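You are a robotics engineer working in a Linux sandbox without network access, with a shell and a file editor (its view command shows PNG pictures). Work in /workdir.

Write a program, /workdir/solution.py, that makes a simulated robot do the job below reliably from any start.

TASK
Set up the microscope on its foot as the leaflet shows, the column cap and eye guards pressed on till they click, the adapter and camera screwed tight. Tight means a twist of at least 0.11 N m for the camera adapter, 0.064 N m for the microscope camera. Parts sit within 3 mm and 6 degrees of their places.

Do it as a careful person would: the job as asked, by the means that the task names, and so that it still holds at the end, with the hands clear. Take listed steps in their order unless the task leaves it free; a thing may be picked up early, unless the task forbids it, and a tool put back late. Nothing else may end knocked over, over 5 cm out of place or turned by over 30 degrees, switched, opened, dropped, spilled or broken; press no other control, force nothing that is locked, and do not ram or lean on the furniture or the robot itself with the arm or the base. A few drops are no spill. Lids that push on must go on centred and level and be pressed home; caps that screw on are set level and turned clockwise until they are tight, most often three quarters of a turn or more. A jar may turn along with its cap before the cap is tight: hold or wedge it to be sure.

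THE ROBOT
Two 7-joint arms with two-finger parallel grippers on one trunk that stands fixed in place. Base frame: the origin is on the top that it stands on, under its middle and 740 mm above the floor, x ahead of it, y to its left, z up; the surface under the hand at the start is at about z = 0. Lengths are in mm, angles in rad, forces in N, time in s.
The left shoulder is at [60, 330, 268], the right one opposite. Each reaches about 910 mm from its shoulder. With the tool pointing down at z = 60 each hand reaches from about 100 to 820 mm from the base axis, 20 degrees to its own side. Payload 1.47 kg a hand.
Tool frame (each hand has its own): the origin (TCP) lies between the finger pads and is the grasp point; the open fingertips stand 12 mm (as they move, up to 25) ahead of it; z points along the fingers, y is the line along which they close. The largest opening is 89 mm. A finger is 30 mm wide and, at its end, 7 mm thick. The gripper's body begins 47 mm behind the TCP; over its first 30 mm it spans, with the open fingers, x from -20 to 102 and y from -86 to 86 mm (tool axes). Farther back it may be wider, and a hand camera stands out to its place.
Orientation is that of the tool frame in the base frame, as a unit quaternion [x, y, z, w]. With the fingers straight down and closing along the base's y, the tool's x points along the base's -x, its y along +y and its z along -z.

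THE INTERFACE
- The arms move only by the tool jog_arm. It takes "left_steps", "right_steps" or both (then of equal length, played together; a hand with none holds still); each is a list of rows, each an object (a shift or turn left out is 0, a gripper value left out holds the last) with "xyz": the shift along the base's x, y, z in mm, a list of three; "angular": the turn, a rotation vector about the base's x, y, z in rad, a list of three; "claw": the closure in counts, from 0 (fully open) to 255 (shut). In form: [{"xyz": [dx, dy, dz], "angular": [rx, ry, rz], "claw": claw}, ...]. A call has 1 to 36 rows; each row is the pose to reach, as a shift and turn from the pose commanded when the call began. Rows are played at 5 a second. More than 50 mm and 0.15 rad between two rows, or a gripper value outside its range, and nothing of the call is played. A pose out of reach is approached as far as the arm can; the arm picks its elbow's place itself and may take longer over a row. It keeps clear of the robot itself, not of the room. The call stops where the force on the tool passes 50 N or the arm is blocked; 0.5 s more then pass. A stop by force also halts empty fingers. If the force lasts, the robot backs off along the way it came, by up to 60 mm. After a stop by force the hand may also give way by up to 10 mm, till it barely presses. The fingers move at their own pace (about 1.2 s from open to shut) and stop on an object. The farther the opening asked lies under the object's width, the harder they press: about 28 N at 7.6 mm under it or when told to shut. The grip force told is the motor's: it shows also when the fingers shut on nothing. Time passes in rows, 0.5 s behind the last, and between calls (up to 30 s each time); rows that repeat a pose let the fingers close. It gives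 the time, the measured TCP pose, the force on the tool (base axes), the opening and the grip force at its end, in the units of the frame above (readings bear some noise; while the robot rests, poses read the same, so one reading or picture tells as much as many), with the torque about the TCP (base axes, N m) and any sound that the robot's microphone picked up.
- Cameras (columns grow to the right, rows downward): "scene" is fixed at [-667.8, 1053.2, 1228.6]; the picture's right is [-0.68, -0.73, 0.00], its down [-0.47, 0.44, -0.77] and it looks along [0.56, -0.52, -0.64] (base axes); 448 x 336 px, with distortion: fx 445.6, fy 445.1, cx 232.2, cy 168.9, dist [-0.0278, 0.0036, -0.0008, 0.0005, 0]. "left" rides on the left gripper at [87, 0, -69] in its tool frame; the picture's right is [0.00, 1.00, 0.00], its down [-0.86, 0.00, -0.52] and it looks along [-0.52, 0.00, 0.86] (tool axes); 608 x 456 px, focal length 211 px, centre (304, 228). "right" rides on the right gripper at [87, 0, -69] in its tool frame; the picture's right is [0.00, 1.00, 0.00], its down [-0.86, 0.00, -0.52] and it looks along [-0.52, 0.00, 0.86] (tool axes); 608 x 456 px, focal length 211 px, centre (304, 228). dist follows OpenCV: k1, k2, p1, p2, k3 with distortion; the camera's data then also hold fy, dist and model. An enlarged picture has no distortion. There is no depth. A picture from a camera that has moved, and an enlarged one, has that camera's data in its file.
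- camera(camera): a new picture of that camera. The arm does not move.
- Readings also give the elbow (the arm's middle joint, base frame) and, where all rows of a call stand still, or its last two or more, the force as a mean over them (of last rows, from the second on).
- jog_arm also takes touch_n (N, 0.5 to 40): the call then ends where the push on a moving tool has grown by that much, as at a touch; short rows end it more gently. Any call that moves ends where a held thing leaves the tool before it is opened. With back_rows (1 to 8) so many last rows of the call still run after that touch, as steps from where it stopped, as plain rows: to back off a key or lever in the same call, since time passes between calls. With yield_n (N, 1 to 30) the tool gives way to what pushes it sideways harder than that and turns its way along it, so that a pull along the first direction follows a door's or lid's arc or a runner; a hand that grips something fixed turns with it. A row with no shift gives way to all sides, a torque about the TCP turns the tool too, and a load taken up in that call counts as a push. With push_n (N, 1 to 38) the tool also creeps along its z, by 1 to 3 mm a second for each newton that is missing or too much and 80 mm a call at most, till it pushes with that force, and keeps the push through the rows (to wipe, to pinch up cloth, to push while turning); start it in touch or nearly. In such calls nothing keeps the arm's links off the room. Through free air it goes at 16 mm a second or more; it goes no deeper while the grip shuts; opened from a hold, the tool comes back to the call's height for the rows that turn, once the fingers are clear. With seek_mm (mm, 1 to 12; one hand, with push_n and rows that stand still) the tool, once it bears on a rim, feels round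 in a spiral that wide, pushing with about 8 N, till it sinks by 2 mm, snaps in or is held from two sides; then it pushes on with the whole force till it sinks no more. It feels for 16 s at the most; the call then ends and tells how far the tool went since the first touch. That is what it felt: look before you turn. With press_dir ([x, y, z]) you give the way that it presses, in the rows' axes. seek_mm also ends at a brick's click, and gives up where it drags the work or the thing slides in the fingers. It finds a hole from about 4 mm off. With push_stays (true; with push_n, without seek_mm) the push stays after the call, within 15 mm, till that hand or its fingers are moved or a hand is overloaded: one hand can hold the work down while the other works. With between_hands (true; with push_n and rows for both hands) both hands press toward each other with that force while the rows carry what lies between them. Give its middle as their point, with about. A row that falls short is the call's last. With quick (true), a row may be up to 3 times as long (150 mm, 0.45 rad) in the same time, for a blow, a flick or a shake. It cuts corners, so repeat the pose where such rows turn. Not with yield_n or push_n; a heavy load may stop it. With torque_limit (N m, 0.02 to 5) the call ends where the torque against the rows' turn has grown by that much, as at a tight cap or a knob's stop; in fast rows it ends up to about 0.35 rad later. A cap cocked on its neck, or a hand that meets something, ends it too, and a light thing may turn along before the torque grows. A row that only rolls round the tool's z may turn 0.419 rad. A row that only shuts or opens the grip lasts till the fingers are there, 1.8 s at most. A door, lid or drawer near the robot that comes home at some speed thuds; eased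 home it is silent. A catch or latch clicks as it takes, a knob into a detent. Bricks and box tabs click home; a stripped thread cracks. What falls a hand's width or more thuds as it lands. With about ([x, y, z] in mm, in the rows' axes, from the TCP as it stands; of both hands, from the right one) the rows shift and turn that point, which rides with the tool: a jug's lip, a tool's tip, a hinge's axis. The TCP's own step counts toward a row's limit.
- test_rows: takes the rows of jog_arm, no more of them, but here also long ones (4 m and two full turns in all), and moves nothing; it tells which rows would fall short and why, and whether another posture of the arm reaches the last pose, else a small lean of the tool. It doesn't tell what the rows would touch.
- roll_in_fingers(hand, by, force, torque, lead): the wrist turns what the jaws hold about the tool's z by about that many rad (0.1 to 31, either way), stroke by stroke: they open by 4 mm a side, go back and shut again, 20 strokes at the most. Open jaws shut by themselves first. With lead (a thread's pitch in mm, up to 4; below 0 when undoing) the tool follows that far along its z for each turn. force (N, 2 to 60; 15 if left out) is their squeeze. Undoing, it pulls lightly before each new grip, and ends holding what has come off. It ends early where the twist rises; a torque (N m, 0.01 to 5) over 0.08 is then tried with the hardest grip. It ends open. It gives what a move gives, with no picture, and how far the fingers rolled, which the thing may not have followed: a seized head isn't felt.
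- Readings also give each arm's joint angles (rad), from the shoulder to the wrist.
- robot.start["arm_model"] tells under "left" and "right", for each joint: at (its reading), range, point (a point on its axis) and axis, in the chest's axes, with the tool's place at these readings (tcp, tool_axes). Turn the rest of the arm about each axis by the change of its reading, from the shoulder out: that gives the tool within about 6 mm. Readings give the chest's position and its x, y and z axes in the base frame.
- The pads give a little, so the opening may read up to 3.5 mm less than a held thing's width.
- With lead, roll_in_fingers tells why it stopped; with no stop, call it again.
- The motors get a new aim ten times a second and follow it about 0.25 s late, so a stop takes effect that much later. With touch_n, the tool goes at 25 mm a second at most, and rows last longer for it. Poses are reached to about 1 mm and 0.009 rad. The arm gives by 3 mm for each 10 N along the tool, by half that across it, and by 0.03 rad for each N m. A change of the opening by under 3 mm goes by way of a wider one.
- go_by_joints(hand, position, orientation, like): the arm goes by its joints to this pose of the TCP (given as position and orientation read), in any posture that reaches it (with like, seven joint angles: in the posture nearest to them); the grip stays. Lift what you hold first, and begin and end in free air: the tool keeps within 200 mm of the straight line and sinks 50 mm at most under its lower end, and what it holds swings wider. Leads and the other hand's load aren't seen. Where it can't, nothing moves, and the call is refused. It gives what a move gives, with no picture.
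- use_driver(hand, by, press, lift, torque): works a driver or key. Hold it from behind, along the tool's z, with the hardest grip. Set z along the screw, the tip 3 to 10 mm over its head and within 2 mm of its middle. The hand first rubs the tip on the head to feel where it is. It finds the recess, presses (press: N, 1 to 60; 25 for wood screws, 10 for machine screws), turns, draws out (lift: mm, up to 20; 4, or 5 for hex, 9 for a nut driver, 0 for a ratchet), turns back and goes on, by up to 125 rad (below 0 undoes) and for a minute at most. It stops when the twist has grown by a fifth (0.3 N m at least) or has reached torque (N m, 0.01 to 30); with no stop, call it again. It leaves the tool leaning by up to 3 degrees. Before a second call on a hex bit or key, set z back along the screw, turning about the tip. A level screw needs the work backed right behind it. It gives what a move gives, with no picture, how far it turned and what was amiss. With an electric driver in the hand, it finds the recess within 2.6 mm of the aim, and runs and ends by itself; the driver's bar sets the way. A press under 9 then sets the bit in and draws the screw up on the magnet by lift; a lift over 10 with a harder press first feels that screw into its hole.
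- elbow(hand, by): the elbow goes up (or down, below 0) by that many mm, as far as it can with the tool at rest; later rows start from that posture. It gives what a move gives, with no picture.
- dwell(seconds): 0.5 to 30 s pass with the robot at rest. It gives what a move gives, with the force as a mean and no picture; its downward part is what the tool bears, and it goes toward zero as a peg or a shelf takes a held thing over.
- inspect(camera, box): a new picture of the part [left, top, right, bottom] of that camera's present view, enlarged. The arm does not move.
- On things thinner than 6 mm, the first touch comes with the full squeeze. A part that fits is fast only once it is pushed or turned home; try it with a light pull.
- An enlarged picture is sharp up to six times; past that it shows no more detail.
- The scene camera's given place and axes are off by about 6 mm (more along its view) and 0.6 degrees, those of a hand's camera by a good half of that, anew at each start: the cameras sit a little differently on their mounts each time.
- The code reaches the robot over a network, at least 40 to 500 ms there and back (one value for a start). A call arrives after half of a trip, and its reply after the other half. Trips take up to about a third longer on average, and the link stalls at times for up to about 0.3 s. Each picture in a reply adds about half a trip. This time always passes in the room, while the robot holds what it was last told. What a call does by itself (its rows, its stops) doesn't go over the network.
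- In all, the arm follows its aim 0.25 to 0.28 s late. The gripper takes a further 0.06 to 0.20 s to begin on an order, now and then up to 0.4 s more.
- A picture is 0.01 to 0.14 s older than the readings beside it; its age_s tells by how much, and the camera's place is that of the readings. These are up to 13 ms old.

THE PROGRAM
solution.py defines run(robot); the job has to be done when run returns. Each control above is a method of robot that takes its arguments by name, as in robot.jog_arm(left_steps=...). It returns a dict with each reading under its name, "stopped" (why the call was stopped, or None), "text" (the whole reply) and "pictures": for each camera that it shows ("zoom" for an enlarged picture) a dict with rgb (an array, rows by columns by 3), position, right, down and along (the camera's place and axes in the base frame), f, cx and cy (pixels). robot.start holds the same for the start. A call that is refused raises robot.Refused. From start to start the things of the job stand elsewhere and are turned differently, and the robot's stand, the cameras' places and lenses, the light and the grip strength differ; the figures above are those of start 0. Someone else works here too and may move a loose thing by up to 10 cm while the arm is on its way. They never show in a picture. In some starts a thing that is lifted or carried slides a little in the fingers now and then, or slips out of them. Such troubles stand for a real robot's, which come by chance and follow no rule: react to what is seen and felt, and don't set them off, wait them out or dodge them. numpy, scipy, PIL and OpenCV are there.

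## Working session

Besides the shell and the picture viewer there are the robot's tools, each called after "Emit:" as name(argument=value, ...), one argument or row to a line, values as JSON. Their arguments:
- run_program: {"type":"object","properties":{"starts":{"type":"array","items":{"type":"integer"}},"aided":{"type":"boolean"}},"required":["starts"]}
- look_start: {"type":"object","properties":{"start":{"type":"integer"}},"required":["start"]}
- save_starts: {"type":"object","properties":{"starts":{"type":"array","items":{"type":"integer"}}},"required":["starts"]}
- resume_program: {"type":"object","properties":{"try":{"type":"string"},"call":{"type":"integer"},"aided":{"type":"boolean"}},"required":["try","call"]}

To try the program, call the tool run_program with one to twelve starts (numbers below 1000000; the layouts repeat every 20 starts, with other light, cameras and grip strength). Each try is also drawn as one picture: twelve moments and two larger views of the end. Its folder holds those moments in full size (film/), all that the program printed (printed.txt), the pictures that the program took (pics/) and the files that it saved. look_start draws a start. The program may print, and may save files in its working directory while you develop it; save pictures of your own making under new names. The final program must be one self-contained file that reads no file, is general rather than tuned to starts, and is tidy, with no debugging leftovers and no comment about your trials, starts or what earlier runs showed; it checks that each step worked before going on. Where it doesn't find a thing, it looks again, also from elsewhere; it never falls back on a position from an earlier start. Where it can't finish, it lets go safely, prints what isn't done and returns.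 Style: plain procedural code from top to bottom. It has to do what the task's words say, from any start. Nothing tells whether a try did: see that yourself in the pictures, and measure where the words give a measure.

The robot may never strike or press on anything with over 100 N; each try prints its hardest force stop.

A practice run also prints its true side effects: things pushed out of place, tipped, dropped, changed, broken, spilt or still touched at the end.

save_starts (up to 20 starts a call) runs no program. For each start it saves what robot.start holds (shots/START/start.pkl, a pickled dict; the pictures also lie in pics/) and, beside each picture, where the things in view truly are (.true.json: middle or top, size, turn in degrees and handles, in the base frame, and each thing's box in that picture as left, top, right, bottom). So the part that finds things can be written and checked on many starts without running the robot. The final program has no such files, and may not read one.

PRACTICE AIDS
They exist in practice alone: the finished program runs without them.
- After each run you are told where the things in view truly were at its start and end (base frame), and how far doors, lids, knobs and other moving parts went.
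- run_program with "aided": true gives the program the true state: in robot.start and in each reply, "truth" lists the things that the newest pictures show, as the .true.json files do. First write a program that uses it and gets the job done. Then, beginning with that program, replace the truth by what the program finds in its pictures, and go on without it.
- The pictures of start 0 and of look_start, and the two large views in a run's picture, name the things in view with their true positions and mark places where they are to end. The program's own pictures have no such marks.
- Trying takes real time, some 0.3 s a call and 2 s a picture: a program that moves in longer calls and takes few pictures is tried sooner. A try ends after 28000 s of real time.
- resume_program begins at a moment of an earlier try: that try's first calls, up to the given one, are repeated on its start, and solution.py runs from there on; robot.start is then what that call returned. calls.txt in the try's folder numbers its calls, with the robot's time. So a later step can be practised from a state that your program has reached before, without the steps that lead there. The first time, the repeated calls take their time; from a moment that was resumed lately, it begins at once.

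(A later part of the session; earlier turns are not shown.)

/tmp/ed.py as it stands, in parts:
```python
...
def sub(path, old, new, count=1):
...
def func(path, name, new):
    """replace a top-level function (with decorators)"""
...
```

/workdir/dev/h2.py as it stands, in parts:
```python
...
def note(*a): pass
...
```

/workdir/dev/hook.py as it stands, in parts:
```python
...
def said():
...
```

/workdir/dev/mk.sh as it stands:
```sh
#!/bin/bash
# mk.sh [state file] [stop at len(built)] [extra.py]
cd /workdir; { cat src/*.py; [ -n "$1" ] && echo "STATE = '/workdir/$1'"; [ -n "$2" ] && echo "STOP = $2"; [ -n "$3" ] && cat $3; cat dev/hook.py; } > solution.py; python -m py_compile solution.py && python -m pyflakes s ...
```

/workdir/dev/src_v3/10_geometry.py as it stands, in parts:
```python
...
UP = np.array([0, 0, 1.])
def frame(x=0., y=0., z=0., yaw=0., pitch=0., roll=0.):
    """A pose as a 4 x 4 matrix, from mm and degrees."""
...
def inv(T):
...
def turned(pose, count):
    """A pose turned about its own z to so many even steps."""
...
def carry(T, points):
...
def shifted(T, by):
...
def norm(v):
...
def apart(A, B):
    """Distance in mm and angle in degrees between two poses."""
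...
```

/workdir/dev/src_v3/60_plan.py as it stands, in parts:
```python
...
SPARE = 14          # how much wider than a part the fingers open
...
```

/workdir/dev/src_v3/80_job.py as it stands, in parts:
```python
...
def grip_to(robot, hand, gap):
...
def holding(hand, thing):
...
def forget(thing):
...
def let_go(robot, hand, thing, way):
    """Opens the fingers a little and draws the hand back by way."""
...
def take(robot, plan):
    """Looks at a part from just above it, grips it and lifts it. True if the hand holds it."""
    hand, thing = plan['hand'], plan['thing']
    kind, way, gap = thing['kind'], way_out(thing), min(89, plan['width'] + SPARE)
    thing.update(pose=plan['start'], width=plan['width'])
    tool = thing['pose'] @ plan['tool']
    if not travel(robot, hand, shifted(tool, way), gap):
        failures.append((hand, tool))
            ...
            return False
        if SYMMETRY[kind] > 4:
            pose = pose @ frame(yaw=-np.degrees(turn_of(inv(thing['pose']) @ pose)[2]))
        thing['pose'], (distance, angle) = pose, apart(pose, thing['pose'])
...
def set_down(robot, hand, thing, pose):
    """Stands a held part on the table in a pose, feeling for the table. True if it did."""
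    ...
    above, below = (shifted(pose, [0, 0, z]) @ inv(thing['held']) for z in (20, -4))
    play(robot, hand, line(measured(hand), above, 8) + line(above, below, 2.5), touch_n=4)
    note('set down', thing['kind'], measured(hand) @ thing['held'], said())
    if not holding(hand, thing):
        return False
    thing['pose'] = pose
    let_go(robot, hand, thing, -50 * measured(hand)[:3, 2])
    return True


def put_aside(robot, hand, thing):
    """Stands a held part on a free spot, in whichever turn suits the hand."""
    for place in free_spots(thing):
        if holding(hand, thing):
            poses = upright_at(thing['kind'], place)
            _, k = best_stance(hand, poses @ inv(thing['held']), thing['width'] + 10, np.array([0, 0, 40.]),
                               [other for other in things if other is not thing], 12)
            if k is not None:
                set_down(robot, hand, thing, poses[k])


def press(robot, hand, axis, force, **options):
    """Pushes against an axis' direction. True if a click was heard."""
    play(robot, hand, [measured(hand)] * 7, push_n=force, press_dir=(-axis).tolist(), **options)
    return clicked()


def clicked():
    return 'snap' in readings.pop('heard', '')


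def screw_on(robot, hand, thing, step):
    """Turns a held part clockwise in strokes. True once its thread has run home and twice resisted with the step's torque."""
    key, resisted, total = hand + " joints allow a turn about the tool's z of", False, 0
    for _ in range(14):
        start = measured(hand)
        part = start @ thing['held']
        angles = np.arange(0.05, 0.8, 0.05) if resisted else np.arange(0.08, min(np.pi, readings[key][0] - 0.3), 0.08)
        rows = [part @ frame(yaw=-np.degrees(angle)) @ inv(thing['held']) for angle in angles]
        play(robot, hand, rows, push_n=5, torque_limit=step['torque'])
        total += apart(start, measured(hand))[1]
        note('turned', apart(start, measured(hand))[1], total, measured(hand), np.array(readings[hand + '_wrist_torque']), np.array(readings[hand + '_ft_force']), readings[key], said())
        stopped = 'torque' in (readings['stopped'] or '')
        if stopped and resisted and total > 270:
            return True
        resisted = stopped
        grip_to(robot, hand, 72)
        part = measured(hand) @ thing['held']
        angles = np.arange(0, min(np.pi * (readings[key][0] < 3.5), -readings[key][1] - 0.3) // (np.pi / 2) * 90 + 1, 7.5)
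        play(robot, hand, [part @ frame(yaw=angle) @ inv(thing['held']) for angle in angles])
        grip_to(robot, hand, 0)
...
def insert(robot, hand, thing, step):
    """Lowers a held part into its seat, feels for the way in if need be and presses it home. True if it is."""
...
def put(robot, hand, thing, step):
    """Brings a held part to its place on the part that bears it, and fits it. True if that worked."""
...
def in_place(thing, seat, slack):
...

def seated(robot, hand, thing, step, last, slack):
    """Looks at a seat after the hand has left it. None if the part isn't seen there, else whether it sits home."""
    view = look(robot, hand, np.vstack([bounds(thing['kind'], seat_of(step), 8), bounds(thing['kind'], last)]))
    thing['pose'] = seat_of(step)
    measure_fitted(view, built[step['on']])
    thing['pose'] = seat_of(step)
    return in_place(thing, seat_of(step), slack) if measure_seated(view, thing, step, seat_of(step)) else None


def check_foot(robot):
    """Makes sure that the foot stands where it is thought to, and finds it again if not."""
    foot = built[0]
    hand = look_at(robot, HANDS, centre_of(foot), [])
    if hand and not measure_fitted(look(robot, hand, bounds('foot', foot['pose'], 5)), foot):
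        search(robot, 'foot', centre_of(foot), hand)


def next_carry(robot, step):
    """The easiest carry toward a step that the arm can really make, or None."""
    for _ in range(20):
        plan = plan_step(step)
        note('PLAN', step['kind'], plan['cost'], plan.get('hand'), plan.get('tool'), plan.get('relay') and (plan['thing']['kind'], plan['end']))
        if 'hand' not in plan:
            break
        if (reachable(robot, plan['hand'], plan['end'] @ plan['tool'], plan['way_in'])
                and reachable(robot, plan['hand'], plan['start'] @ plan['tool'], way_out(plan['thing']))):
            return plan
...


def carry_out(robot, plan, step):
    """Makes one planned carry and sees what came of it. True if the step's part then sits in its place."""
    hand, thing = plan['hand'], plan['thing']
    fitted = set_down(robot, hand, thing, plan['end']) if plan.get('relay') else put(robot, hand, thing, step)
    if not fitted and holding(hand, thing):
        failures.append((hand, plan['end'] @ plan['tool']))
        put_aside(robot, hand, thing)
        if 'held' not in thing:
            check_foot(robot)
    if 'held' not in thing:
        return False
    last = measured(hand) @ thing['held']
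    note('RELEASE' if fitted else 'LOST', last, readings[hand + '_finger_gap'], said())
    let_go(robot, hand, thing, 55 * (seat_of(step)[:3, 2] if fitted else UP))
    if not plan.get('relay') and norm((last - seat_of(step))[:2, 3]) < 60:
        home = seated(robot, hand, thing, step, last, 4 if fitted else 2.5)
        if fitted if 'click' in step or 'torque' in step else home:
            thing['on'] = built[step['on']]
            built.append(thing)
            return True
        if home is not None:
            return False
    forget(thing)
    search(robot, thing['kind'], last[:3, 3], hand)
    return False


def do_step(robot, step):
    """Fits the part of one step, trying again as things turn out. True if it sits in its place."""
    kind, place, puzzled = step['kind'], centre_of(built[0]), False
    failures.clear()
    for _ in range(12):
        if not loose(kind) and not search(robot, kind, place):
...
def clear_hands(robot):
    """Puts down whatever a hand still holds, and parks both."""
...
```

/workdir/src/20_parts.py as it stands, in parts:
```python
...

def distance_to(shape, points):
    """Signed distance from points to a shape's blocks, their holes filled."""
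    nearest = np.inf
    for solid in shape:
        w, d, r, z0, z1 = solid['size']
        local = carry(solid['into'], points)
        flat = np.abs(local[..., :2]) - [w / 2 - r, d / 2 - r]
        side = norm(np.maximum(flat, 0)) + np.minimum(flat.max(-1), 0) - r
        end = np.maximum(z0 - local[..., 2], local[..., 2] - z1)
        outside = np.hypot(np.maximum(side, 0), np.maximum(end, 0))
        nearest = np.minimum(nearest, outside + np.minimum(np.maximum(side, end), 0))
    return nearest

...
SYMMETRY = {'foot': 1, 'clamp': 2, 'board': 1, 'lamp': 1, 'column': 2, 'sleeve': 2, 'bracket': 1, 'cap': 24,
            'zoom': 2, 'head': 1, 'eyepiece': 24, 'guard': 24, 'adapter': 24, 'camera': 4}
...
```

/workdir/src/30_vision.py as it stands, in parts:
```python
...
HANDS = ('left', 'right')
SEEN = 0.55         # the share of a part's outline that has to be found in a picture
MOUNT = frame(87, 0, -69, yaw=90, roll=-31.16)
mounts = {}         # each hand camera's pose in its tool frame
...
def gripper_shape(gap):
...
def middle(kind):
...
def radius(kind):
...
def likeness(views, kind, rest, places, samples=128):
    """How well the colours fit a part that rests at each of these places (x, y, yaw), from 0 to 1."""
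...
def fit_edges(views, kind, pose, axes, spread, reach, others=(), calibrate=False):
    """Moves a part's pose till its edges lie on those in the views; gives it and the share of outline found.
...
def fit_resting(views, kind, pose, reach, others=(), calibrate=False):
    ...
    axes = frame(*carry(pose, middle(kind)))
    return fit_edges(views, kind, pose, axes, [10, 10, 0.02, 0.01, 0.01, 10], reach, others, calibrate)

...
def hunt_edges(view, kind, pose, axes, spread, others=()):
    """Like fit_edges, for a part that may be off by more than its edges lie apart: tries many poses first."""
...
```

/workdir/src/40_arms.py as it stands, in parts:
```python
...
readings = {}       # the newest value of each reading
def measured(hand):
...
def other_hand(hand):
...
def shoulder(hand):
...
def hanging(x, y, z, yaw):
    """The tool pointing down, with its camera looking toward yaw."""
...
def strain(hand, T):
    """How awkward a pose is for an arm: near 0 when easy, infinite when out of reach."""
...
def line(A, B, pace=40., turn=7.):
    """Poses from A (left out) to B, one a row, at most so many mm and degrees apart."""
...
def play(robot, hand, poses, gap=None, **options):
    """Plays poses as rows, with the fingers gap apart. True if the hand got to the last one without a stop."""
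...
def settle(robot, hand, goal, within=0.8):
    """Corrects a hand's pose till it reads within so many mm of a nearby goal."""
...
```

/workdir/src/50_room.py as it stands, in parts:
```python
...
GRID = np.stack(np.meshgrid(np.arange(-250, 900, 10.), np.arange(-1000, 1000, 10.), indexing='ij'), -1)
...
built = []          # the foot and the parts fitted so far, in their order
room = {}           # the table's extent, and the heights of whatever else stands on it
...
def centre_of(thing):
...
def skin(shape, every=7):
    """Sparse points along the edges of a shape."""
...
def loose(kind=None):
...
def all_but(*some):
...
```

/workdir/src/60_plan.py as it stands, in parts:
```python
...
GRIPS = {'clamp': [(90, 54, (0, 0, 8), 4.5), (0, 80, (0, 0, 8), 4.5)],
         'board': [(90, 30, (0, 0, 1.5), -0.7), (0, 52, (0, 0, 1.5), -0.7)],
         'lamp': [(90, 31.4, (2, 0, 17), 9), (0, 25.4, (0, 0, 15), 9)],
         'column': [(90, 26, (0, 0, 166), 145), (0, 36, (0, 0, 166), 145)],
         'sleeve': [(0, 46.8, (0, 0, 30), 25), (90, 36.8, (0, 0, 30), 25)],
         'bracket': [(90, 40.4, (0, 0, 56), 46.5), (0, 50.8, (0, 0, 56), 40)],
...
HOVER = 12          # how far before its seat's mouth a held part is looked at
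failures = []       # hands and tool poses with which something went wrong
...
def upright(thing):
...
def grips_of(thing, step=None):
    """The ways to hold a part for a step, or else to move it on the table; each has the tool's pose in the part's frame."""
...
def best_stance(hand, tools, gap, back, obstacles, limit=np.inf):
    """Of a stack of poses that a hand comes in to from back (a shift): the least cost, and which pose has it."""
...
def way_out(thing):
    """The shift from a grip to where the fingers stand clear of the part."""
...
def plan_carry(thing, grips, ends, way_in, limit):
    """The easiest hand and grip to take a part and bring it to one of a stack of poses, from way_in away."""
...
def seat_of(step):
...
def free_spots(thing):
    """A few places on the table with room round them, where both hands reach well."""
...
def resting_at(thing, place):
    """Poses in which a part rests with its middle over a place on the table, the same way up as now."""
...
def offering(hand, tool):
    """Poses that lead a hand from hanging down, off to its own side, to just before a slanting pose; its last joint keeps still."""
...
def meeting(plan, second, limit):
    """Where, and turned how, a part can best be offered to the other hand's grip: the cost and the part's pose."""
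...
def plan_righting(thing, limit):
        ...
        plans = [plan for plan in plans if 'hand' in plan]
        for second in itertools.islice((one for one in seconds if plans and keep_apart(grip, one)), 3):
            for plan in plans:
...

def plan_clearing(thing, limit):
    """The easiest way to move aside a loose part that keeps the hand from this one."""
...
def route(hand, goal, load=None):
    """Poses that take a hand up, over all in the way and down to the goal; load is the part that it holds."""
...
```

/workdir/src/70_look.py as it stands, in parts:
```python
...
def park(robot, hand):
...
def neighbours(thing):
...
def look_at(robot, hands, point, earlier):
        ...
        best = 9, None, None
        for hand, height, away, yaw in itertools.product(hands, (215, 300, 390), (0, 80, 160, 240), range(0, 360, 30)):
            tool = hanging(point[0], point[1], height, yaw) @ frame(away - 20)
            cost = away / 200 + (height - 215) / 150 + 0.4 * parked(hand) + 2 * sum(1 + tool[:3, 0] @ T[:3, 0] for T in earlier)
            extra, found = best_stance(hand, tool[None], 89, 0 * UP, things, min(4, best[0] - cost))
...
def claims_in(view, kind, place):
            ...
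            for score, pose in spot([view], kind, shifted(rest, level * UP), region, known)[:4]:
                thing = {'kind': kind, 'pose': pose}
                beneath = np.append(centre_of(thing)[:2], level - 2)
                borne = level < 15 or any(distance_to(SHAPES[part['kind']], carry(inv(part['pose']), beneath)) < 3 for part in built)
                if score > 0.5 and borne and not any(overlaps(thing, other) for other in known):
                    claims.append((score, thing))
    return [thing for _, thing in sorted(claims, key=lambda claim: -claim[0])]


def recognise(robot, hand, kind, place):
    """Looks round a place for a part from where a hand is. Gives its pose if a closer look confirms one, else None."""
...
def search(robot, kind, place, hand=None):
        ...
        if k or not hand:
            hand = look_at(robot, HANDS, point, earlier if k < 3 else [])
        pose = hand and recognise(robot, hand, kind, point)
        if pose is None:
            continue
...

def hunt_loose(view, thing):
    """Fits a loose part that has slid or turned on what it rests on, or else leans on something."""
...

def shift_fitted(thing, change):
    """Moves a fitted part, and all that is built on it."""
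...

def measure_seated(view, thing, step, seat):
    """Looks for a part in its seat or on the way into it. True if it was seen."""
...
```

```bash
cd /workdir && cat > /tmp/e1.py <<'EOF'
import sys; sys.path.insert(0,'/workdir/dev')
from ed import *
func('60_plan.py','keep_apart','''
@functools.cache
def gripper_front(gap):
    """Points on the fingers and, more thinly, on the front of the gripper's body."""
    points = skin(gripper_shape(gap), 2)
    return np.vstack([points[points[:, 2] > -10][::2], points[(points[:, 2] <= -10) & (points[:, 2] > -130)][::8]])


def keep_apart(grip, other):
    """True if two hands can come to their grips on one part, and open and shut, without meeting."""
    for (back, spare, room_between), (one, two) in itertools.product(((0, 0, 2), (0, 14, 2), (25, 14, 4)),
                                                                     ((grip, other), (other, grip))):
        points = carry(inv(one['tool']) @ two['tool'], gripper_front(round(two['width'] + spare)) - back * UP)
        if distance_to(gripper_shape(round(one['width'])), points).min() < room_between:
            return False
    return True
''')
EOF
python /tmp/e1.py && cat dev/data.py | head -20 && cd dev && timeout 560 python h2.py
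```

```text
import sys,glob,pickle; sys.path.insert(0,'/workdir/dev')
from rec import load
from sheet import sheet
for f in sorted(glob.glob('/workdir/src/*.py')): exec(compile(open(f).read(),f,'exec'))
NAMES={'microscope foot':'foot','board clamp':'clamp','practice board':'board','spot lamp':'lamp','microscope column':'column','spacer sleeve':'sleeve','focus bracket':'bracket','column cap':'cap','zoom body':'zoom','prism head':'head','microscope eyepiece':'eyepiece','eye guard':'guard','camera adapter':'adapter','microscope camera':'camera'}
OFF={'lamp':(-7.5,0),'bracket':(0,53.7),'head':(0,4.9)}
def true_things(C):
    d={}
    for n,k,r in C:
        if isinstance(r,dict):
            for t in r.get('truth',[]):
                if t['name'] in NAMES:
                    kind=NAMES[t['name']]; c=t['centre']
                    if not any(kk==kind and np.hypot(cc[0]-c[0],cc[1]-c[1])<5 for kk,cc in d):
                        d[kind,tuple(c)]=frame(c[0],c[1],12 if kind=='board' else 0,t['yaw'])@frame(*OFF.get(kind,(0,0)))
    return [(k[0],T) for k,T in d.items()]
def survey_data(path):
    C=load(path); rd=dict(C[0][2]); pics=[]
    for n,k,r in C[1:]:
        if n in('camera','inspect'):
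clamp [-0.  0. -1.] 1.5s 1.38 136 left 54 [ 0.  -0.  14.7] [0. 0. 1.] | 80 [0.  0.  6.5] [430.    7.5 250. ]
clamp [ 0. -1.  0.] 0.6s 1.43 108 left 80 [-0.   3.   6.2] [ 0.  1. -0.] | 54 [0.  0.  0.3] [430.    5.3 244.7]
clamp [-1.  0.  0.] 7.6s 2.46 82 left 54 [10.9 -0.   8.1] [ 0.9 -0.   0.4] | 80 [0.  0.  6.5] [429.8   6.3 246. ]
board [-0.  0. -1.] 0.9s 2.66 24 left 30 [0.  0.  2.6] [0. 0. 1.] | 52 [0.  0.  0.3] [430.    1.5 250. ]
lamp [ 1.  -0.  -0.2] 9.1s 2.93 292 left 31.4 [-9.1  0.  25. ] [-1.   0.   0.2] | 15 [ 4.4  0.  45.2] [433.9  22.5 223.4]
lamp [-0.   1.  -0.2] 5.0s 2.80 100 right 25.4 [-0.  -9.7 24.6] [-0.  -1.   0.2] | 15 [ 4.4  0.  45.2] [437.2 -26.5 228.2]
lamp [ 0.  -1.  -0.2] 8.7s 2.84 102 right 25.4 [ 0.   9.6 24.6] [0.  1.  0.2] | 15 [ 4.4  0.  45.2] [422.8 -26.5 228.2]
lamp [-1.   0.   0.2] 10.2s 3.01 184 left 31.4 [14.3 -0.  19.2] [ 1.  -0.  -0.2] | 15 [ 4.4  0.  45.2] [433.1  26.8 227.6]
column [-0.  1. -0.] 1.3s 4.42 84 right 36 [  0. -12.  92.] [-0. -1.  0.] | 26.4 [  0.   0. 155.] [430.  -68.6 181.4]
column [ 1. -0. -0.] 1.9s 4.43 216 left 26 [-12.   0.  92.] [-1.  0.  0.] | 26.4 [  0.   0. 155.] [412.2  68.6 183.7]
sleeve [ 0. -1.  0.] 0.6s 1.46 108 left 46.8 [-0. 12. 18.] [ 0.  1. -0.] | 36.8 [0. 0. 6.] [430.   12.7 237.3]
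sleeve [ 1. -0.  0.] 7.5s 2.22 108 right 36.8 [-3. -0. 14.] [-1.  0.  0.] | 46.8 [0. 0. 6.] [426.7 -12.7 237.7]
bracket [-0.   0.4 -0.9] 3.5s 3.76 177 left 50.8 [ -0.  -11.3  30.2] [-0.  -0.4  0.9] | 50.8 [ -0. -11.  49.] [430.   42.7 295.9]
bracket [1. 0. 0.] 13.9s 4.30 110 right 34.5 [ 26.9 -34.2  31.8] [-1.  0. -0.] | 50.8 [ -0. -11.  49.] [487.9 -22.6 242.1]
bracket [-1.  0.  0.] 6.4s 4.23 124 right 34.5 [-26.9 -49.8  16.2] [ 1.  0. -0.] | 50.8 [ 0.  0. 20.] [372.1 -22.6 242.1]
bracket [ 0. -1.  0.] 2.1s 4.00 131 right 65.8 [ -0.  -83.   22.2] [-0.  1. -0.] | 50.8 [ 0.  0. 20.] [430.1  15.5 189.3]
cap [-0.  0. -1.] 44.1s 2.42 240 left 30 [ 0. -0.  6.] [ 0. -0.  1.] | 30 [0. 0. 8.] [430.   7. 250.]
cap [1.  0.2 0. ] 40.1s 4.51 108 left 30 [-7.5 -1.5 -1.6] [-0.9 -0.2  0.4] | 30 [ 0. 11.  8.] [430.7   5.9 246.3]
zoom [-0.  1.  0.] 2.7s 2.82 68 right 46.6 [  0. -12.   3.] [ 0. -1. -0.] | 56 [ 0.   0.  42.9] [429.7 -33.9 216.1]
zoom [-0.8 -0.6  0. ] 0.9s 2.99 40 left 46.6 [9.5 7.4 3. ] [ 0.8  0.6 -0. ] | 56 [ 0.   0.  42.9] [424.5  33.9 216.5]
zoom [-0.8  0.6 -0. ] 1.3s 3.01 34 right 46.6 [ 9.5 -7.4  3. ] [ 0.8 -0.6  0. ] | 56 [ 0.   0.  42.9] [424.4 -33.9 216.5]
zoom [1. 0. 0.] 9.4s 2.78 190 left 56 [-12.   -0.   43.9] [-1.  0. -0.] | 56 [ 0.  0. 68.] [421.2  33.9 217.2]
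zoom [ 0.9 -0.  -0.3] 4.4s 2.48 164 left 56 [-7.7 -0.  44.1] [-0.9 -0.   0.3] | 56 [ 0.  0. 68.] [432.6  39.2 222.4]
zoom [-0.  0. -1.] 3.2s 2.21 296 left 56 [ 0.  -0.  41.7] [0. 0. 1.] | 56 [ 0.   0.  51.9] [430.  48. 250.]
head [-0.  -0.2 -1. ] 4.2s 2.45 272 left 53.8 [-0.  -7.9 26.6] [0.  0.2 1. ] | 54 [ 0.  19.3 32.8] [430.   33.9 241. ]
head [-0.   0.9  0.5] 3.7s 3.23 130 right 54 [-0.  -2.4 39.3] [-0.  -0.9 -0.5] | 31.9 [ 31.  -28.3  45.9] [430.  -22.3 222.9]
head [-0.7  0.   0.7] 6.7s 5.21 110 left 22 [ 9.8 22.4 57.3] [ 0.7 -0.  -0.7] | 31.9 [ 31.  -50.3  45.9] [431.   13.6 217.7]
head [ 0.7 -0.   0.7] 10.0s 4.50 122 right 31.9 [ 34.3 -26.8  43.2] [-0.7  0.  -0.7] | 38 [-31.   -6.5  23.8] [438.7 -13.7 218.8]
head [ 0.9 -0.3 -0.2] 2.3s 3.32 158 left 55.6 [-11.6  -0.    5.9] [-1.  -0.   0.2] | 54 [ 0.  19.3 19.6] [428.1  27.4 228.2]
head [-0.9 -0.3 -0.4] 4.5s 3.46 146 left 72 [15.3  8.3 12.8] [ 0.9 -0.   0.4] | 54 [ 0.  19.3 19.6] [442.9  28.9 234.9]
head [-0.9 -0.4  0. ] 4.0s 3.54 158 left 38 [-20.  -17.1  33. ] [ 0.9  0.4 -0. ] | 38 [31.  -6.5 14.8] [436.4  23.2 224.5]
head [ 0.9 -0.3  0.3] 3.3s 3.78 146 right 38 [ 23.9 -21.8  34.6] [-0.9  0.3 -0.3] | 38 [-31.   -6.5  14.8] [436.2 -19.9 221.7]
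head [ 0.   0.6 -0.8] 5.3s 2.68 202 right 54 [-0.   1.4 28.1] [-0.  -0.6  0.8] | 54 [ 0.   8.3 41.8] [430.  -34.6 244.2]
head [ 0. -1.  0.] 2.7s 3.35 124 left 53.8 [-0.  12.  -3.3] [ 0.  1. -0.] | 54 [ 0.  19.3 19.6] [430.   21.1 222. ]
eyepiece [0.2 1.  0. ] 20.7s 2.57 138 left 23 [ -2.3 -11.8  -1. ] [-0.2 -1.  -0. ] | 30.2 [ 0.  0. 20.] [428.6  17.4 232.7]
eyepiece [-0.  0. -1.] 18.4s 2.28 584 left 30.2 [ 0. -0. 35.] [0. 0. 1.] | 30.2 [ 0.  0. 38.] [430.   24.6 250. ]
guard [0.2 1.  0. ] 47.9s 3.02 108 right 35 [-2.  -9.9 -0.4] [-0.2 -0.9  0.4] | 35 [0. 0. 8.] [429.4  -5.9 246.3]
adapter [-0.  0. -1.] 45.8s 2.46 368 left 32 [ 0. -0. 15.] [ 0. -0.  1.] | 32 [ 0.  0. 24.] [430.   17.2 250. ]
adapter [ 1.   0.2 -0. ] 14.4s 2.70 108 left 32 [-11.8  -2.3   4. ] [-1.  -0.2  0. ] | 32 [ 0.  0. 24.] [428.4  12.2 237.9]
adapter [ 0.8  0.1 -0.6] 5.8s 2.34 100 left 32 [-9.2 -1.8 22.5] [-0.8 -0.2  0.6] | 32 [ 0. 11. 24.] [430.7  15.5 242.6]
camera [-0.  0. -1.] 1.1s 1.50 198 left 46 [ 0. -0. 36.] [0. 0. 1.] | 46 [ 0.  0. 12.] [430.  20. 250.]
camera [-1.  0. -0.] 4.6s 2.00 108 left 46 [12.  0. 22.] [1. 0. 0.] | 46 [ 0.  0. 12.] [433.7  14.1 236.3]
camera [ 0.8 -0.   0.5] 10.4s 2.53 108 left 46 [-4.3  0.  -4.7] [-0.8  0.  -0.5] | 46 [-11.   0.  25.] [430.3   9.7 232.5]
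```

```bash
cd /workdir/dev && python -m cProfile -s cumtime h2.py cap 2>&1 | head -32 | cut -c1-150
```

```text
cap [-0.  0. -1.] 46.0s 2.42 240 left 30 [ 0. -0.  6.] [ 0. -0.  1.] | 30 [0. 0. 8.] [430.   7. 250.]
cap [1.  0.2 0. ] 42.8s 4.51 108 left 30 [-7.5 -1.5 -1.6] [-0.9 -0.2  0.4] | 30 [ 0. 11.  8.] [430.7   5.9 246.3]
         9061707 function calls (9046981 primitive calls) in 91.417 seconds

   Ordered by: cumulative time

   ncalls  tottime  percall  cumtime  percall filename:lineno(function)
    388/1    0.006    0.000   91.418   91.418 {built-in method builtins.exec}
        1    0.012    0.012   91.418   91.418 h2.py:1(<module>)
        2    0.010    0.005   88.782   44.391 60_plan.py:212(plan_righting)
      290    0.096    0.000   77.358    0.267 60_plan.py:221(<genexpr>)
    29562    1.703    0.000   77.262    0.003 60_plan.py:236(keep_apart)
    31156   37.486    0.001   75.328    0.002 20_parts.py:54(distance_to)
   324668    0.508    0.000   23.296    0.000 {method 'max' of 'numpy.ndarray' objects}
   387976   22.951    0.000   22.951    0.000 {method 'reduce' of 'numpy.ufunc' objects}
   325053    0.254    0.000   22.791    0.000 _methods.py:41(_amax)
   346351    3.208    0.000   10.358    0.000 10_geometry.py:60(norm)
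     1054    0.099    0.000    7.965    0.008 60_plan.py:78(best_stance)
      504    0.041    0.000    7.963    0.016 60_plan.py:107(plan_taking)
   346351    0.434    0.000    6.551    0.000 einsumfunc.py:1057(einsum)
   346351    6.117    0.000    6.117    0.000 {built-in method numpy._core._multiarray_umath.c_einsum}
   349774    1.615    0.000    5.557    0.000 10_geometry.py:49(carry)
     1634    1.810    0.001    4.315    0.003 40_arms.py:36(posture)
     1204    0.083    0.000    3.303    0.003 40_arms.py:64(strain)
       56    0.005    0.000    2.876    0.051 __init__.py:1(<module>)
    34687    0.194    0.000    2.810    0.000 10_geometry.py:35(inv)
   349774    2.662    0.000    2.662    0.000 {transform}
    34687    1.411    0.000    2.605    0.000 _linalg.py:557(inv)
       47    0.206    0.004    2.337    0.050 60_plan.py:194(meeting)
        6    0.082    0.014    1.667    0.278 60_plan.py:32(pinches)
    23991    0.987    0.000    1.367    0.000 10_geometry.py:15(frame)
26381/26351    0.037    0.000    1.178    0.000 {built-in method builtins.sorted}
```

```bash
cd /workdir && cat > /tmp/e1.py <<'EOF'
import sys; sys.path.insert(0,'/workdir/dev')
from ed import *
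func('20_parts.py','distance_to','''
def distance_to(shape, points):
    """Signed distance from points to a shape's blocks, their holes filled."""
    nearest = np.inf
    for solid in shape:
        w, d, r, z0, z1 = solid['size']
        local = carry(solid['into'], points)
        x, y, end = (np.abs(local[..., k] - centre) - half
                     for k, centre, half in ((0, 0, w / 2 - r), (1, 0, d / 2 - r), (2, (z0 + z1) / 2, (z1 - z0) / 2)))
        nearest = np.minimum(nearest, corner_distance(corner_distance(x, y) - r, end))
    return nearest
''')
sub('20_parts.py','def distance_to(','''def corner_distance(a, b):
    """Signed distance to a square corner, from those to its two faces."""
    return np.sqrt(np.maximum(a, 0) ** 2 + np.maximum(b, 0) ** 2) + np.minimum(np.maximum(a, b), 0)


def distance_to(''')
s=open('/workdir/src/60_plan.py').read()
a=s.index('@functools.cache\ndef gripper_front'); b=s.index('def plan_clearing')
s=s[:a]+'''def keep_apart(grip, others):
    """Those of other grips on a part that a second hand can come to, and open and shut in, without meeting the first."""
    def room_for(one, two, back, spare):
        points = skin(gripper_shape(round(two['width'] + spare)), 3) - back * UP
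        return distance_to(gripper_shape(round(one['width'])), carry(inv(one['tool']) @ two['tool'], points)).min()

    tips = [carry(inv(grip['tool']) @ other['tool'], gripper_shape(round(other['width']))[k]['points'][::5])
            for other in others for k in (4, 7)]
    free = distance_to(gripper_shape(round(grip['width'])), np.array(tips)).reshape(len(others), -1).min(1) > 2
    for other in itertools.compress(others, free):
        if all(room_for(*pair, back, spare) > least for back, spare, least in ((0, 0, 2), (0, 14, 2), (25, 14, 4))
               for pair in ((grip, other), (other, grip))):
            yield other


'''+s[b:]
s=s.replace("for second in itertools.islice((one for one in seconds if plans and keep_apart(grip, one)), 3):","for second in itertools.islice(keep_apart(grip, seconds), 3 * bool(plans)):")
open('/workdir/src/60_plan.py','w').write(s)
EOF
python /tmp/e1.py && cd dev && timeout 560 python h2.py cap guard lamp adapter eyepiece bracket | cut -c1-60
```

```text
cap [-0.  0. -1.] 8.5s 2.42 240 left 30 [ 0. -0.  6.] [ 0. -
cap [1.  0.2 0. ] 9.2s 4.51 108 left 30 [-7.5 -1.5 -1.6] [-0
guard [0.2 1.  0. ] 8.2s 3.02 108 right 35 [-2.  -9.9 -0.4] 
lamp [ 1.  -0.  -0.2] 6.8s 2.93 292 left 31.4 [-9.1  0.  25.
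lamp [-0.   1.  -0.2] 3.7s 2.80 100 right 25.4 [-0.  -9.7 24
lamp [ 0.  -1.  -0.2] 6.9s 2.84 102 right 25.4 [ 0.   9.6 24
lamp [-1.   0.   0.2] 7.0s 3.01 184 left 31.4 [14.3 -0.  19.
adapter [-0.  0. -1.] 9.3s 2.46 368 left 32 [ 0. -0. 15.] [ 
adapter [ 1.   0.2 -0. ] 3.4s 2.70 108 left 32 [-11.8  -2.3 
adapter [ 0.8  0.1 -0.6] 2.4s 2.34 100 left 32 [-9.2 -1.8 22
eyepiece [0.2 1.  0. ] 7.8s 2.57 138 left 23 [ -2.3 -11.8  -
eyepiece [-0.  0. -1.] 8.3s 2.28 584 left 30.2 [ 0. -0. 35.]
bracket [-0.   0.4 -0.9] 2.1s 3.76 177 left 50.8 [ -0.  -11.
bracket [1. 0. 0.] 12.5s 4.30 110 right 34.5 [ 26.9 -34.2  3
bracket [-1.  0.  0.] 5.1s 4.23 124 right 34.5 [-26.9 -49.8 
bracket [ 0. -1.  0.] 1.9s 4.00 131 right 65.8 [ -0.  -83.  
```

```bash
cd /workdir && for s in 52 53 55 57 60 62 63; do echo "== $s"; awk '/STEP 1 clamp/{p=1} /STEP 2 board/{p=0} p' runs/021_start$s/log.txt | grep -E "aligned|touch|push|seek|seated|measured" | cut -c1-150 | head -12; done
```

```text
== 52
73 t217   measured foot [0.2, 0.6, 0.2][0.3, 0.1, -0.1] 0.78
74 t220 aligned [-0.17, 0.38, 5.49] [-0.32, -0.0, -0.9] [0.01, 0.01, 0.03] 53.9 
75 t222 touch [0.31, 0.08, 1.49] [-0.87, 0.58, 0.5] [0.08, 0.02, 0.0] 53.9 stopped in row 6 (left hand): the force on the tool changed by as much as w
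76 t225 push [0.28, 0.01, 1.39] [-0.73, 4.4, 7.61] [0.06, 0.14, -0.02] 53.9 
76 t225 seek [0.28, 0.01, 1.39] [-0.73, 4.4, 7.61] [0.06, 0.14, -0.02] 53.9 
79 t229   measured foot [0.4, -0.2, -0.4][-0.3, 0.1, 0.1] 0.74
79 t229   seated clamp [-0.8, -0.1, 0.4][0.0, 0.5, -0.2] 0.83
== 53
71 t187   measured foot [0.0, -0.1, 0.5][-0.2, -0.1, 0.0] 0.84
73 t191 aligned [0.59, 0.11, 5.27] [0.28, -0.31, -1.1] [-0.01, 0.02, -0.02] 53.9 
74 t193 touch [0.51, -0.6, -0.64] [-0.3, -0.09, 0.4] [-0.05, 0.06, 0.01] 53.9 stopped in row 7 (left hand): the force on the tool changed by as much a
77 t196   measured foot [0.1, -0.4, -0.1][0.1, -0.0, 0.3] 0.77
77 t196   seated clamp [0.8, -0.2, -0.0][-0.2, -0.6, -0.1] 0.86
== 55
72 t198   measured foot [-0.6, -0.2, 0.6][-0.1, -0.4, -0.0] 0.86
73 t201 aligned [0.15, 0.63, 5.67] [-0.01, 0.2, -1.7] [0.02, 0.02, 0.01] 54.1 
74 t203 touch [0.17, 0.18, -0.53] [0.1, 0.3, -0.1] [-0.0, 0.05, 0.01] 54.1 stopped in row 6 (right hand): the force on the tool changed by as much as 
77 t206   measured foot [0.1, -0.2, -0.2][0.0, 0.0, 0.2] 0.79
77 t206   seated clamp [0.5, 0.2, -0.1][0.1, -0.5, -0.1] 0.83
== 57
78 t225   measured foot [0.7, 0.6, 0.3][-0.2, 0.1, -0.1] 0.84
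81 t231 aligned [-0.27, -0.61, 5.63] [-0.29, 1.01, -2.4] [0.0, 0.01, 0.02] 54.1 
82 t233 touch [0.09, -0.42, -0.57] [-0.19, 1.0, -0.1] [0.03, -0.03, -0.03] 54.1 stopped in row 7 (left hand): the force on the tool changed by as much
85 t237   measured foot [-0.2, -0.4, -0.5][0.1, -0.1, 0.4] 0.78
85 t237   seated clamp [0.7, -0.3, 0.1][-0.1, -0.6, -0.6] 0.82
== 60
88 t234   measured foot [0.0, 0.1, 0.4][-0.2, -0.3, -0.1] 0.85
91 t239 aligned [-0.08, -0.21, 5.1] [-0.61, 0.7, -0.99] [-0.0, 0.04, 0.0] 54.1 head pan, tilt: [0.129, 1.026]
92 t241 touch [0.23, 0.1, 0.19] [-0.1, -0.7, -0.9] [0.01, -0.0, 0.03] 54.1 head pan, tilt: [0.129, 1.026] | stopped in row 6 (right hand): the force o
95 t244   measured foot [-0.3, -0.2, -0.3][0.0, 0.1, 0.3] 0.79
95 t244   seated clamp [0.9, -0.1, 0.1][-0.3, -0.5, -0.2] 0.81
== 62
76 t194 travel left [180.6, -143.6, 58.1][15.6, 0.0, -179.8] False stopped in row 8 (left hand): the held thing left the tool; the commanded pose is n
76 t194 LOST [301.9, -92.2, 67.9][-75.0, -0.3, -0.1] 0.1 stopped in row 8 (left hand): the held thing left the tool; the commanded pose is now the mea
90 t230   measured foot [0.1, 0.7, 1.0][-0.1, -0.2, -0.1] 0.83
94 t236 aligned [-0.27, -0.26, 5.98] [-0.56, -0.88, -2.0] [-0.0, 0.02, 0.02] 54.2 
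95 t237 touch [0.78, -0.74, -0.13] [-1.2, 0.54, -1.1] [-0.0, 0.02, -0.01] 54.2 stopped in row 6 (left hand): the force on the tool changed by as much 
98 t240   measured foot [-0.2, -0.3, -0.1][-0.1, 0.1, 0.6] 0.81
98 t240   seated clamp [1.6, -0.3, 0.6][0.2, -0.9, -0.3] 0.82
== 63
87 t205   measured foot [-0.1, 0.2, 0.5][-0.2, -0.4, -0.2] 0.84
90 t210 aligned [-0.21, 0.25, 6.09] [-0.4, 0.32, -1.3] [-0.01, -0.01, -0.01] 54.5 
91 t211 touch [-0.06, -0.03, 1.6] [0.29, -0.01, -1.1] [0.03, -0.05, -0.01] 54.5 stopped in row 6 (left hand): the force on the tool changed by as much
92 t213 push [0.22, 0.18, -0.41] [-1.26, -2.77, 6.4] [0.09, 0.17, 0.11] 54.5 
95 t216   measured foot [-0.2, -0.0, -0.3][0.1, -0.0, 0.3] 0.8
95 t216   seated clamp [0.8, 0.2, 0.0][0.1, -0.3, -0.4] 0.85
```

```bash
cd /workdir && cat > /tmp/e1.py <<'EOF'
import sys; sys.path.insert(0,'/workdir/dev')
from ed import *
sub('30_vision.py','''    return fit_edges(views, kind, pose, axes, [10, 10, 0.02, 0.01, 0.01, 10], reach, others, calibrate)''',
'''    return fit_edges(views, kind, pose, axes, [10, 10, 0.02, 0.01, 0.01, 10], reach, others, calibrate)''')
func('70_look.py','recognise','''
def hunt_loose(view, thing, spread=(4, 4, 0.04, 0.02, 0.02, 6)):
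    """Fits a loose part that has slid or turned on what it rests on."""
    return hunt_edges(view, thing['kind'], thing['pose'], frame(*centre_of(thing)), spread, neighbours(thing))


def confirm(views, guesses):
    """Of guesses at how a part rests, the pose that all the views bear out best, or None. It may lean on something."""
    best = 0, 0, None
    for spread, handicap in (([4, 4, 0.04, 0.02, 0.02, 6], 0), ([3, 3, 3, 9, 9, 5], 0.08)):
        for guess, view in itertools.product(guesses if best[1] < 0.7 else [], views):
            kind, axes, others = guess['kind'], frame(*centre_of(guess)), neighbours(guess)
            pose = fit_edges(views, kind, hunt_loose(view, guess, spread)[0], axes, spread, 2, others)[0]
            support = min(fit_edges([one], kind, pose, axes, np.full(6, 1e-3), 1, others)[1] for one in views) - handicap
            place = carry(pose, middle(kind)) * [1, 1, 0]
            merit = support + likeness(views, kind, shifted(pose, -place), place[None])[0]
            note('  confirm', pose, support, merit)
            if support > SEEN - 0.05 and merit > best[0]:
                best = merit, support, pose
    return best[2]


def recognise(robot, hand, kind, place):
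    """Looks round a place for a part from where a hand is. Gives its pose if a look from another side confirms one, else None."""
    claims, finds = claims_in(look(robot, hand), kind, place), []
    while claims and len(finds) < 3 and not any(merit > 1.5 for merit, *_ in finds):
        near = [claim for claim in claims if norm(centre_of(claim) - centre_of(claims[0])) < 1.3 * radius(kind)]
        claims = [claim for claim in claims if all(claim is not other for other in near)]
        view = look(robot, hand, bounds(kind, near[0]['pose'], 12))
        for claim in near[:7]:
            claim['pose'], support = hunt_loose(view, claim)
            claim['merit'] += support
        near = sorted(near[:7], key=lambda claim: -claim['merit'])
        note('recognise', kind, [(claim['pose'], claim['merit']) for claim in near])
        finds.append((near[0]['merit'], view, near[:4]))
    for merit, view, guesses in sorted(finds, key=lambda find: -find[0])[:2]:
        hand = merit > 1 and look_at(robot, HANDS, centre_of(guesses[0]), [view['tool']])
        pose = confirm([view, look(robot, hand, bounds(kind, guesses[0]['pose'], 12))], guesses) if hand else None
        if pose is not None:
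            return pose
    return None
''')
s=open('/workdir/src/70_look.py').read()
a=s.rindex('def hunt_loose'); b=s.index('def shift_fitted')
s=s[:a]+s[b:]
s=s.replace('''                thing = {'kind': kind, 'pose': pose}
                beneath''','''                thing = {'kind': kind, 'pose': pose, 'merit': score}
                beneath''').replace('''                    claims.append((score, thing))
    return [thing for _, thing in sorted(claims, key=lambda claim: -claim[0])]''','''                    claims.append(thing)
    return sorted(claims, key=lambda claim: -claim['merit'])''')
s=s.replace('''        pose = hand and recognise(robot, hand, kind, point)
''','''        pose = recognise(robot, hand, kind, point) if hand else None
''')
s=s.replace('''        for hand, height, away, yaw in itertools.product(hands, (215, 300, 390), (0, 80, 160, 240), range(0, 360, 30)):
            tool = hanging(point[0], point[1], height, yaw) @ frame(away - 20)
            cost = away / 200 + (height - 215) / 150 +''','''        for hand, rise, away, yaw in itertools.product(hands, (0, 85, 175), (0, 80, 160, 240), range(0, 360, 30)):
            tool = hanging(point[0], point[1], max(215, point[2] + 110) + rise, yaw) @ frame(away - 20)
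            cost = away / 200 + rise / 150 +''')
s=s.replace("hand = look_at(robot, HANDS, point, earlier if k < 3 else [])","hand = look_at(robot, HANDS, np.append(point, 0), earlier if k < 3 else [])")
open('/workdir/src/70_look.py','w').write(s)

func('70_look.py','measure_seated','''
def measure_seated(view, thing, step):
    """Looks for a part in its seat or on the way into it. True if it was seen."""
    seat, fits = seat_of(step), []
    for lift, spread in [(0, np.ones(6))] + [(z, [1.5, 1.5, 3, 2, 2, 2]) for z in np.arange(2, step['depth'] + 4, 7)]:
        pose = seat @ frame(z=lift)
        fits.append(hunt_edges(view, thing['kind'], pose, pose @ frame(*middle(thing['kind'])), spread, neighbours(thing)))
        if fits[-1][1] > 0.72:
            break
    pose, support = max(fits, key=lambda fit: fit[1])
    note('  seated', thing['kind'], inv(seat) @ pose, support)
    if support > SEEN:
        thing.update(pose=pose, way=seat[:3, 2] * max(step['depth'] + HOVER - (inv(seat) @ pose)[2, 3], 50))
    return support > SEEN
''')
func('80_job.py','seated','''
def seated(robot, hand, thing, step, last, slack):
    """Looks at a seat after the hand has left it, and again from another side unless the part sits home.

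    Gives whether it does, or None if it isn't seen there.
    """
    verdict = None
    for again in (False, True):
        hand = look_at(robot, HANDS, seat_of(step)[:3, 3], [measured(hand)]) if again else hand
        if hand and not verdict:
            view = look(robot, hand, np.vstack([bounds(thing['kind'], seat_of(step), 8), bounds(thing['kind'], last)]))
            thing['pose'] = thing['pose'] if verdict is False else seat_of(step)
            measure_fitted(view, built[step['on']])
            if measure_seated(view, thing, step):
                verdict = in_place(thing, seat_of(step), slack)
        if verdict:
            break
    return verdict
''')
sub('80_job.py',"kind, way, gap = thing['kind'], way_out(thing), min(89, plan['width'] + SPARE)","kind, way = thing['kind'], way_out(thing)")
sub('80_job.py',"if not travel(robot, hand, shifted(tool, way), gap):","if not travel(robot, hand, shifted(tool, way), plan['gap']):")
sub('80_job.py',"        if SYMMETRY[kind] > 4:\n","        if SYMMETRY[kind] > 4 and abs(pose[2, 2]) > 0.95:\n")
func('80_job.py','put_aside','''
def put_aside(robot, hand, thing):
    """Sets a held part on a free spot, the same way up, in whichever turn suits the hand."""
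    thing['pose'] = measured(hand) @ thing['held']
    for place in free_spots(thing):
        if holding(hand, thing):
            poses = resting_at(thing, place)
            _, k = best_stance(hand, poses @ inv(thing['held']), thing['width'] + 10, 40 * UP, all_but(thing), 12)
            if k is not None:
                set_down(robot, hand, thing, poses[k])


def retrace(robot, hand, way):
    """Takes a hand back to the start of the way that it came in by."""
    nearest = np.argmin([sum(apart(measured(hand), pose)) for pose in way])
    play(robot, hand, way[nearest::-1])


def hand_over(robot, plan):
    """Passes a part to the other hand, which takes it by its top. Gives the hand that has it then."""
    giver, taker, thing, second = plan['hand'], other_hand(plan['hand']), plan['thing'], plan['second']
    tool = plan['end'] @ plan['tool']
    ways = {giver: offering(giver, tool)}
    ways[giver] += line(ways[giver][-1], tool, 25)
    if not travel(robot, giver, ways[giver][0], load=thing):
        return giver
    if (play(robot, giver, ways[giver] + [tool]) and holding(giver, thing)
            and measure_held(look(robot, giver, bounds(thing['kind'], tool @ thing['held'], 8)), thing)):
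        goal = thing['pose'] @ second['tool']
        ways[taker] = offering(taker, goal)
        if play(robot, taker, route(taker, ways[taker][0]) + ways[taker], min(89, second['width'] + 14)):
            ways[taker] += line(ways[taker][-1], goal, 5)
            if holding(giver, thing) and play(robot, taker, line(measured(taker), goal, 5), touch_n=4):
                settle(robot, taker, goal, 1)
                grip_to(robot, taker, 0)
                note('passed', inv(goal) @ measured(taker), readings[taker + '_finger_gap'], second['width'], np.array(readings[taker + '_ft_force']), said())
                if holding(taker, dict(thing, width=second['width'])):
                    thing.update(held=inv(measured(taker)) @ thing['pose'], width=second['width'])
                    giver, taker = taker, giver
        note('HANDOVER', giver != plan['hand'], inv(goal) @ measured(other_hand(plan['hand'])), said())
        grip_to(robot, taker, min(89, readings[taker + '_finger_gap'] + 14))
        retrace(robot, taker, ways[taker])
        park(robot, taker)
    if giver == plan['hand']:
        failures.append((giver, tool))
    retrace(robot, giver, ways[giver])
    return giver
''')
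sub('80_job.py','''        if (reachable(robot, plan['hand'], plan['end'] @ plan['tool'], plan['way_in'])
                and''','''        if (('second' in plan or reachable(robot, plan['hand'], plan['end'] @ plan['tool'], plan['way_in']))
                and''')
func('80_job.py','carry_out','''
def carry_out(robot, plan, step):
    """Makes one planned carry and sees what came of it. True if the step's part then sits in its place."""
    hand, thing, fitted = plan['hand'], plan['thing'], False
    if 'second' in plan:
        hand = hand_over(robot, plan)
    elif 'relay' in plan:
        set_down(robot, hand, thing, plan['end'])
    else:
        fitted = put(robot, hand, thing, step)
    if not fitted and holding(hand, thing):
        failures.append((hand, plan['end'] @ plan['tool']))
        put_aside(robot, hand, thing)
        if 'held' not in thing and 'second' not in plan:
            check_foot(robot)
    if 'held' not in thing:
        return False
    last = thing['last']
    note('RELEASE' if fitted else 'LOST', last, readings[hand + '_finger_gap'], said())
    let_go(robot, hand, thing, 55 * (seat_of(step)[:3, 2] if fitted else UP))
    if thing['kind'] == step['kind'] and norm((last - seat_of(step))[:2, 3]) < 60:
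        home = seated(robot, hand, thing, step, last, 4 if fitted else 2.5)
        if fitted if 'click' in step or 'torque' in step else home:
            thing['on'] = built[step['on']]
            built.append(thing)
            return True
        if home is not None:
            return False
    forget(thing)
    search(robot, thing['kind'], last[:3, 3], hand)
    return False
'''.replace("last = thing['last']","last = measured(hand) @ thing['held']"))
sub('80_job.py',"plan.get('relay') and (plan['thing']['kind'], plan['end']))","plan.get('relay') and (plan['thing']['kind'], plan['end']), 'second' in plan and (plan['width'], plan['second']['width'], plan['second']['tool'], plan['end']))")
sub('80_job.py','''    play(robot, hand, line(measured(hand), above, 8) + line(above, below, 2.5), touch_n=4)
    note('set down', thing['kind'], measured(hand) @ thing['held'], said())
    if not holding(hand, thing):
        return False
''','''    play(robot, hand, line(measured(hand), above, 8) + line(above, below, 2.5), touch_n=4)
    note('set down', thing['kind'], measured(hand) @ thing['held'], measured(hand)[2, 3] - below[2, 3] - 4, said())
    if not holding(hand, thing):
        return False
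    if measured(hand)[2, 3] > below[2, 3] + 16:
        failures.append((hand, below))
        room['clutter'][norm(GRID - carry(pose, middle(thing['kind']))[:2]) < 40] = 30
        return False
''')
EOF
python /tmp/e1.py && dev/mk.sh && grep -n "def search" -A22 src/70_look.py
```

```text
222:def search(robot, kind, place, hand=None):
223-    """Looks for a part at a place, first from where a hand is, then from other sides and all over the table."""
224-    x0, x1, y0, y1 = np.clip(room['table'], [0, 0, -800, -800], 800)
225-    grid = itertools.product(np.linspace(x0 + 100, x1 - 140, 3), np.linspace(y0 + 100, y1 - 100, 6))
226-    earlier = []
227-    for k, point in enumerate([place[:2]] * 3 + sorted(map(np.array, grid), key=lambda point: norm(point - place[:2]))):
228-        if k or not hand:
229-            hand = look_at(robot, HANDS, np.append(point, 0), earlier if k < 3 else [])
230-        pose = recognise(robot, hand, kind, point) if hand else None
231-        if pose is None:
232-            continue
233-        if kind == 'foot':
234-            shift_fitted(built[0], pose @ inv(built[0]['pose']))
235-        else:
236-            things.append({'kind': kind, 'pose': pose})
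237-            room['clutter'][norm(GRID - centre_of(things[-1])[:2]) < radius(kind) + 25] = 0
238-        return True
239-    return False
240-
241-
242-def shift_fitted(thing, change):
243-    """Moves a fitted part, and all that is built on it."""
244-    thing['pose'] = change @ thing['pose']
```

```bash
cd /workdir && cat > dev/x_drop.py <<'EOF'
def drop_it(robot, hand, thing, rng, tilt=50):
    """dev: let a held part fall in free air"""
    here = measured(hand)
    spots = free_spots(thing) or [here[:2, 3]]
    x, y = spots[rng.integers(len(spots))] + rng.normal(size=2) * 25
    yaw = np.degrees(np.arctan2(y - shoulder(hand)[1], x - shoulder(hand)[0])) + 180
    goal = hanging(x, y, radius(thing['kind']) * 1.5 + rng.uniform(70, 170), yaw)
    if not np.isfinite(strain(hand, goal)):
        goal = shifted(here, [0, 0, 100])
    travel(robot, hand, goal, load=thing)
    play(robot, hand, line(measured(hand), measured(hand) @ frame(pitch=rng.uniform(-tilt, tilt), roll=rng.uniform(-tilt, tilt))))
    play(robot, hand, [measured(hand)] * 3, 89)
    note('DROPPED', thing['kind'], measured(hand), said())
    play(robot, hand, line(measured(hand), shifted(goal, [0, 0, 20])))

def run(robot):
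    readings.update(robot.start); mounts.update(left=MOUNT, right=MOUNT)
    rng = np.random.default_rng(int(robot.start['pictures']['left']['rgb'].sum()))
    get_to_know(robot)
    for kind in rng.permutation(KINDS)[:COUNT]:
        kind = str(kind); failures.clear()
        if not loose(kind): continue
        thing = loose(kind)[0]
        step = {'kind': kind, 'on': 0, 'seat': frame(0, -15, 500), 'depth': 2}
        note('CASE', kind, _tm.strftime('%H:%M:%S'), 'cpu %.0f' % _tm.process_time())
        for _ in range(3):
            plan = plan_carry(thing, grips_of(thing), turned(thing['pose'], SYMMETRY[kind]), way_out(thing), 16)
            ok = 'hand' in plan and reachable(robot, plan['hand'], plan['start'] @ plan['tool'], way_out(thing)) and take(robot, plan)
            if ok or not any(thing is t for t in things): break
        if not ok:
            note('no take', kind); continue
        hand = plan['hand']
        drop_it(robot, hand, thing, rng)
        last = measured(hand) @ thing['held']
        others = [t for t in loose(kind) if t is not thing]
        for t in others: t['on'] = None
        forget(thing)
        found = search(robot, kind, last[:3, 3], hand)
        first = found and loose(kind)[0]['pose']
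        note('FOUND', kind, first)
        result = 'lost'
        for attempt in range(6):
            if not loose(kind) and not search(robot, kind, last[:3, 3]): break
            if upright(loose(kind)[0]):
                thing = loose(kind)[0]
                hand = look_at(robot, HANDS, centre_of(thing), [])
                pose, support = hunt_loose(look(robot, hand, bounds(kind, thing['pose'], 3)), thing)
                result = 'upright %.2f off %.1f' % (support, apart(pose, thing['pose'])[0]); thing['pose'] = pose
                break
            plan = next_carry(robot, step)
            if not plan: result = 'no plan'; break
            result = 'tries used up'
            if take(robot, plan): carry_out(robot, plan, step)
        for t in others: t.pop('on')
        note('RESULT', kind, found and first[2, :3], attempt, result)
        print('RESULT', kind, found and first[2, :3].round(1), attempt, result)
    clear_hands(robot)
KINDS = [k for k in GRIPS]; COUNT = 5
EOF
dev/mk.sh "" "" dev/x_drop.py
```

```text
(no output)
```

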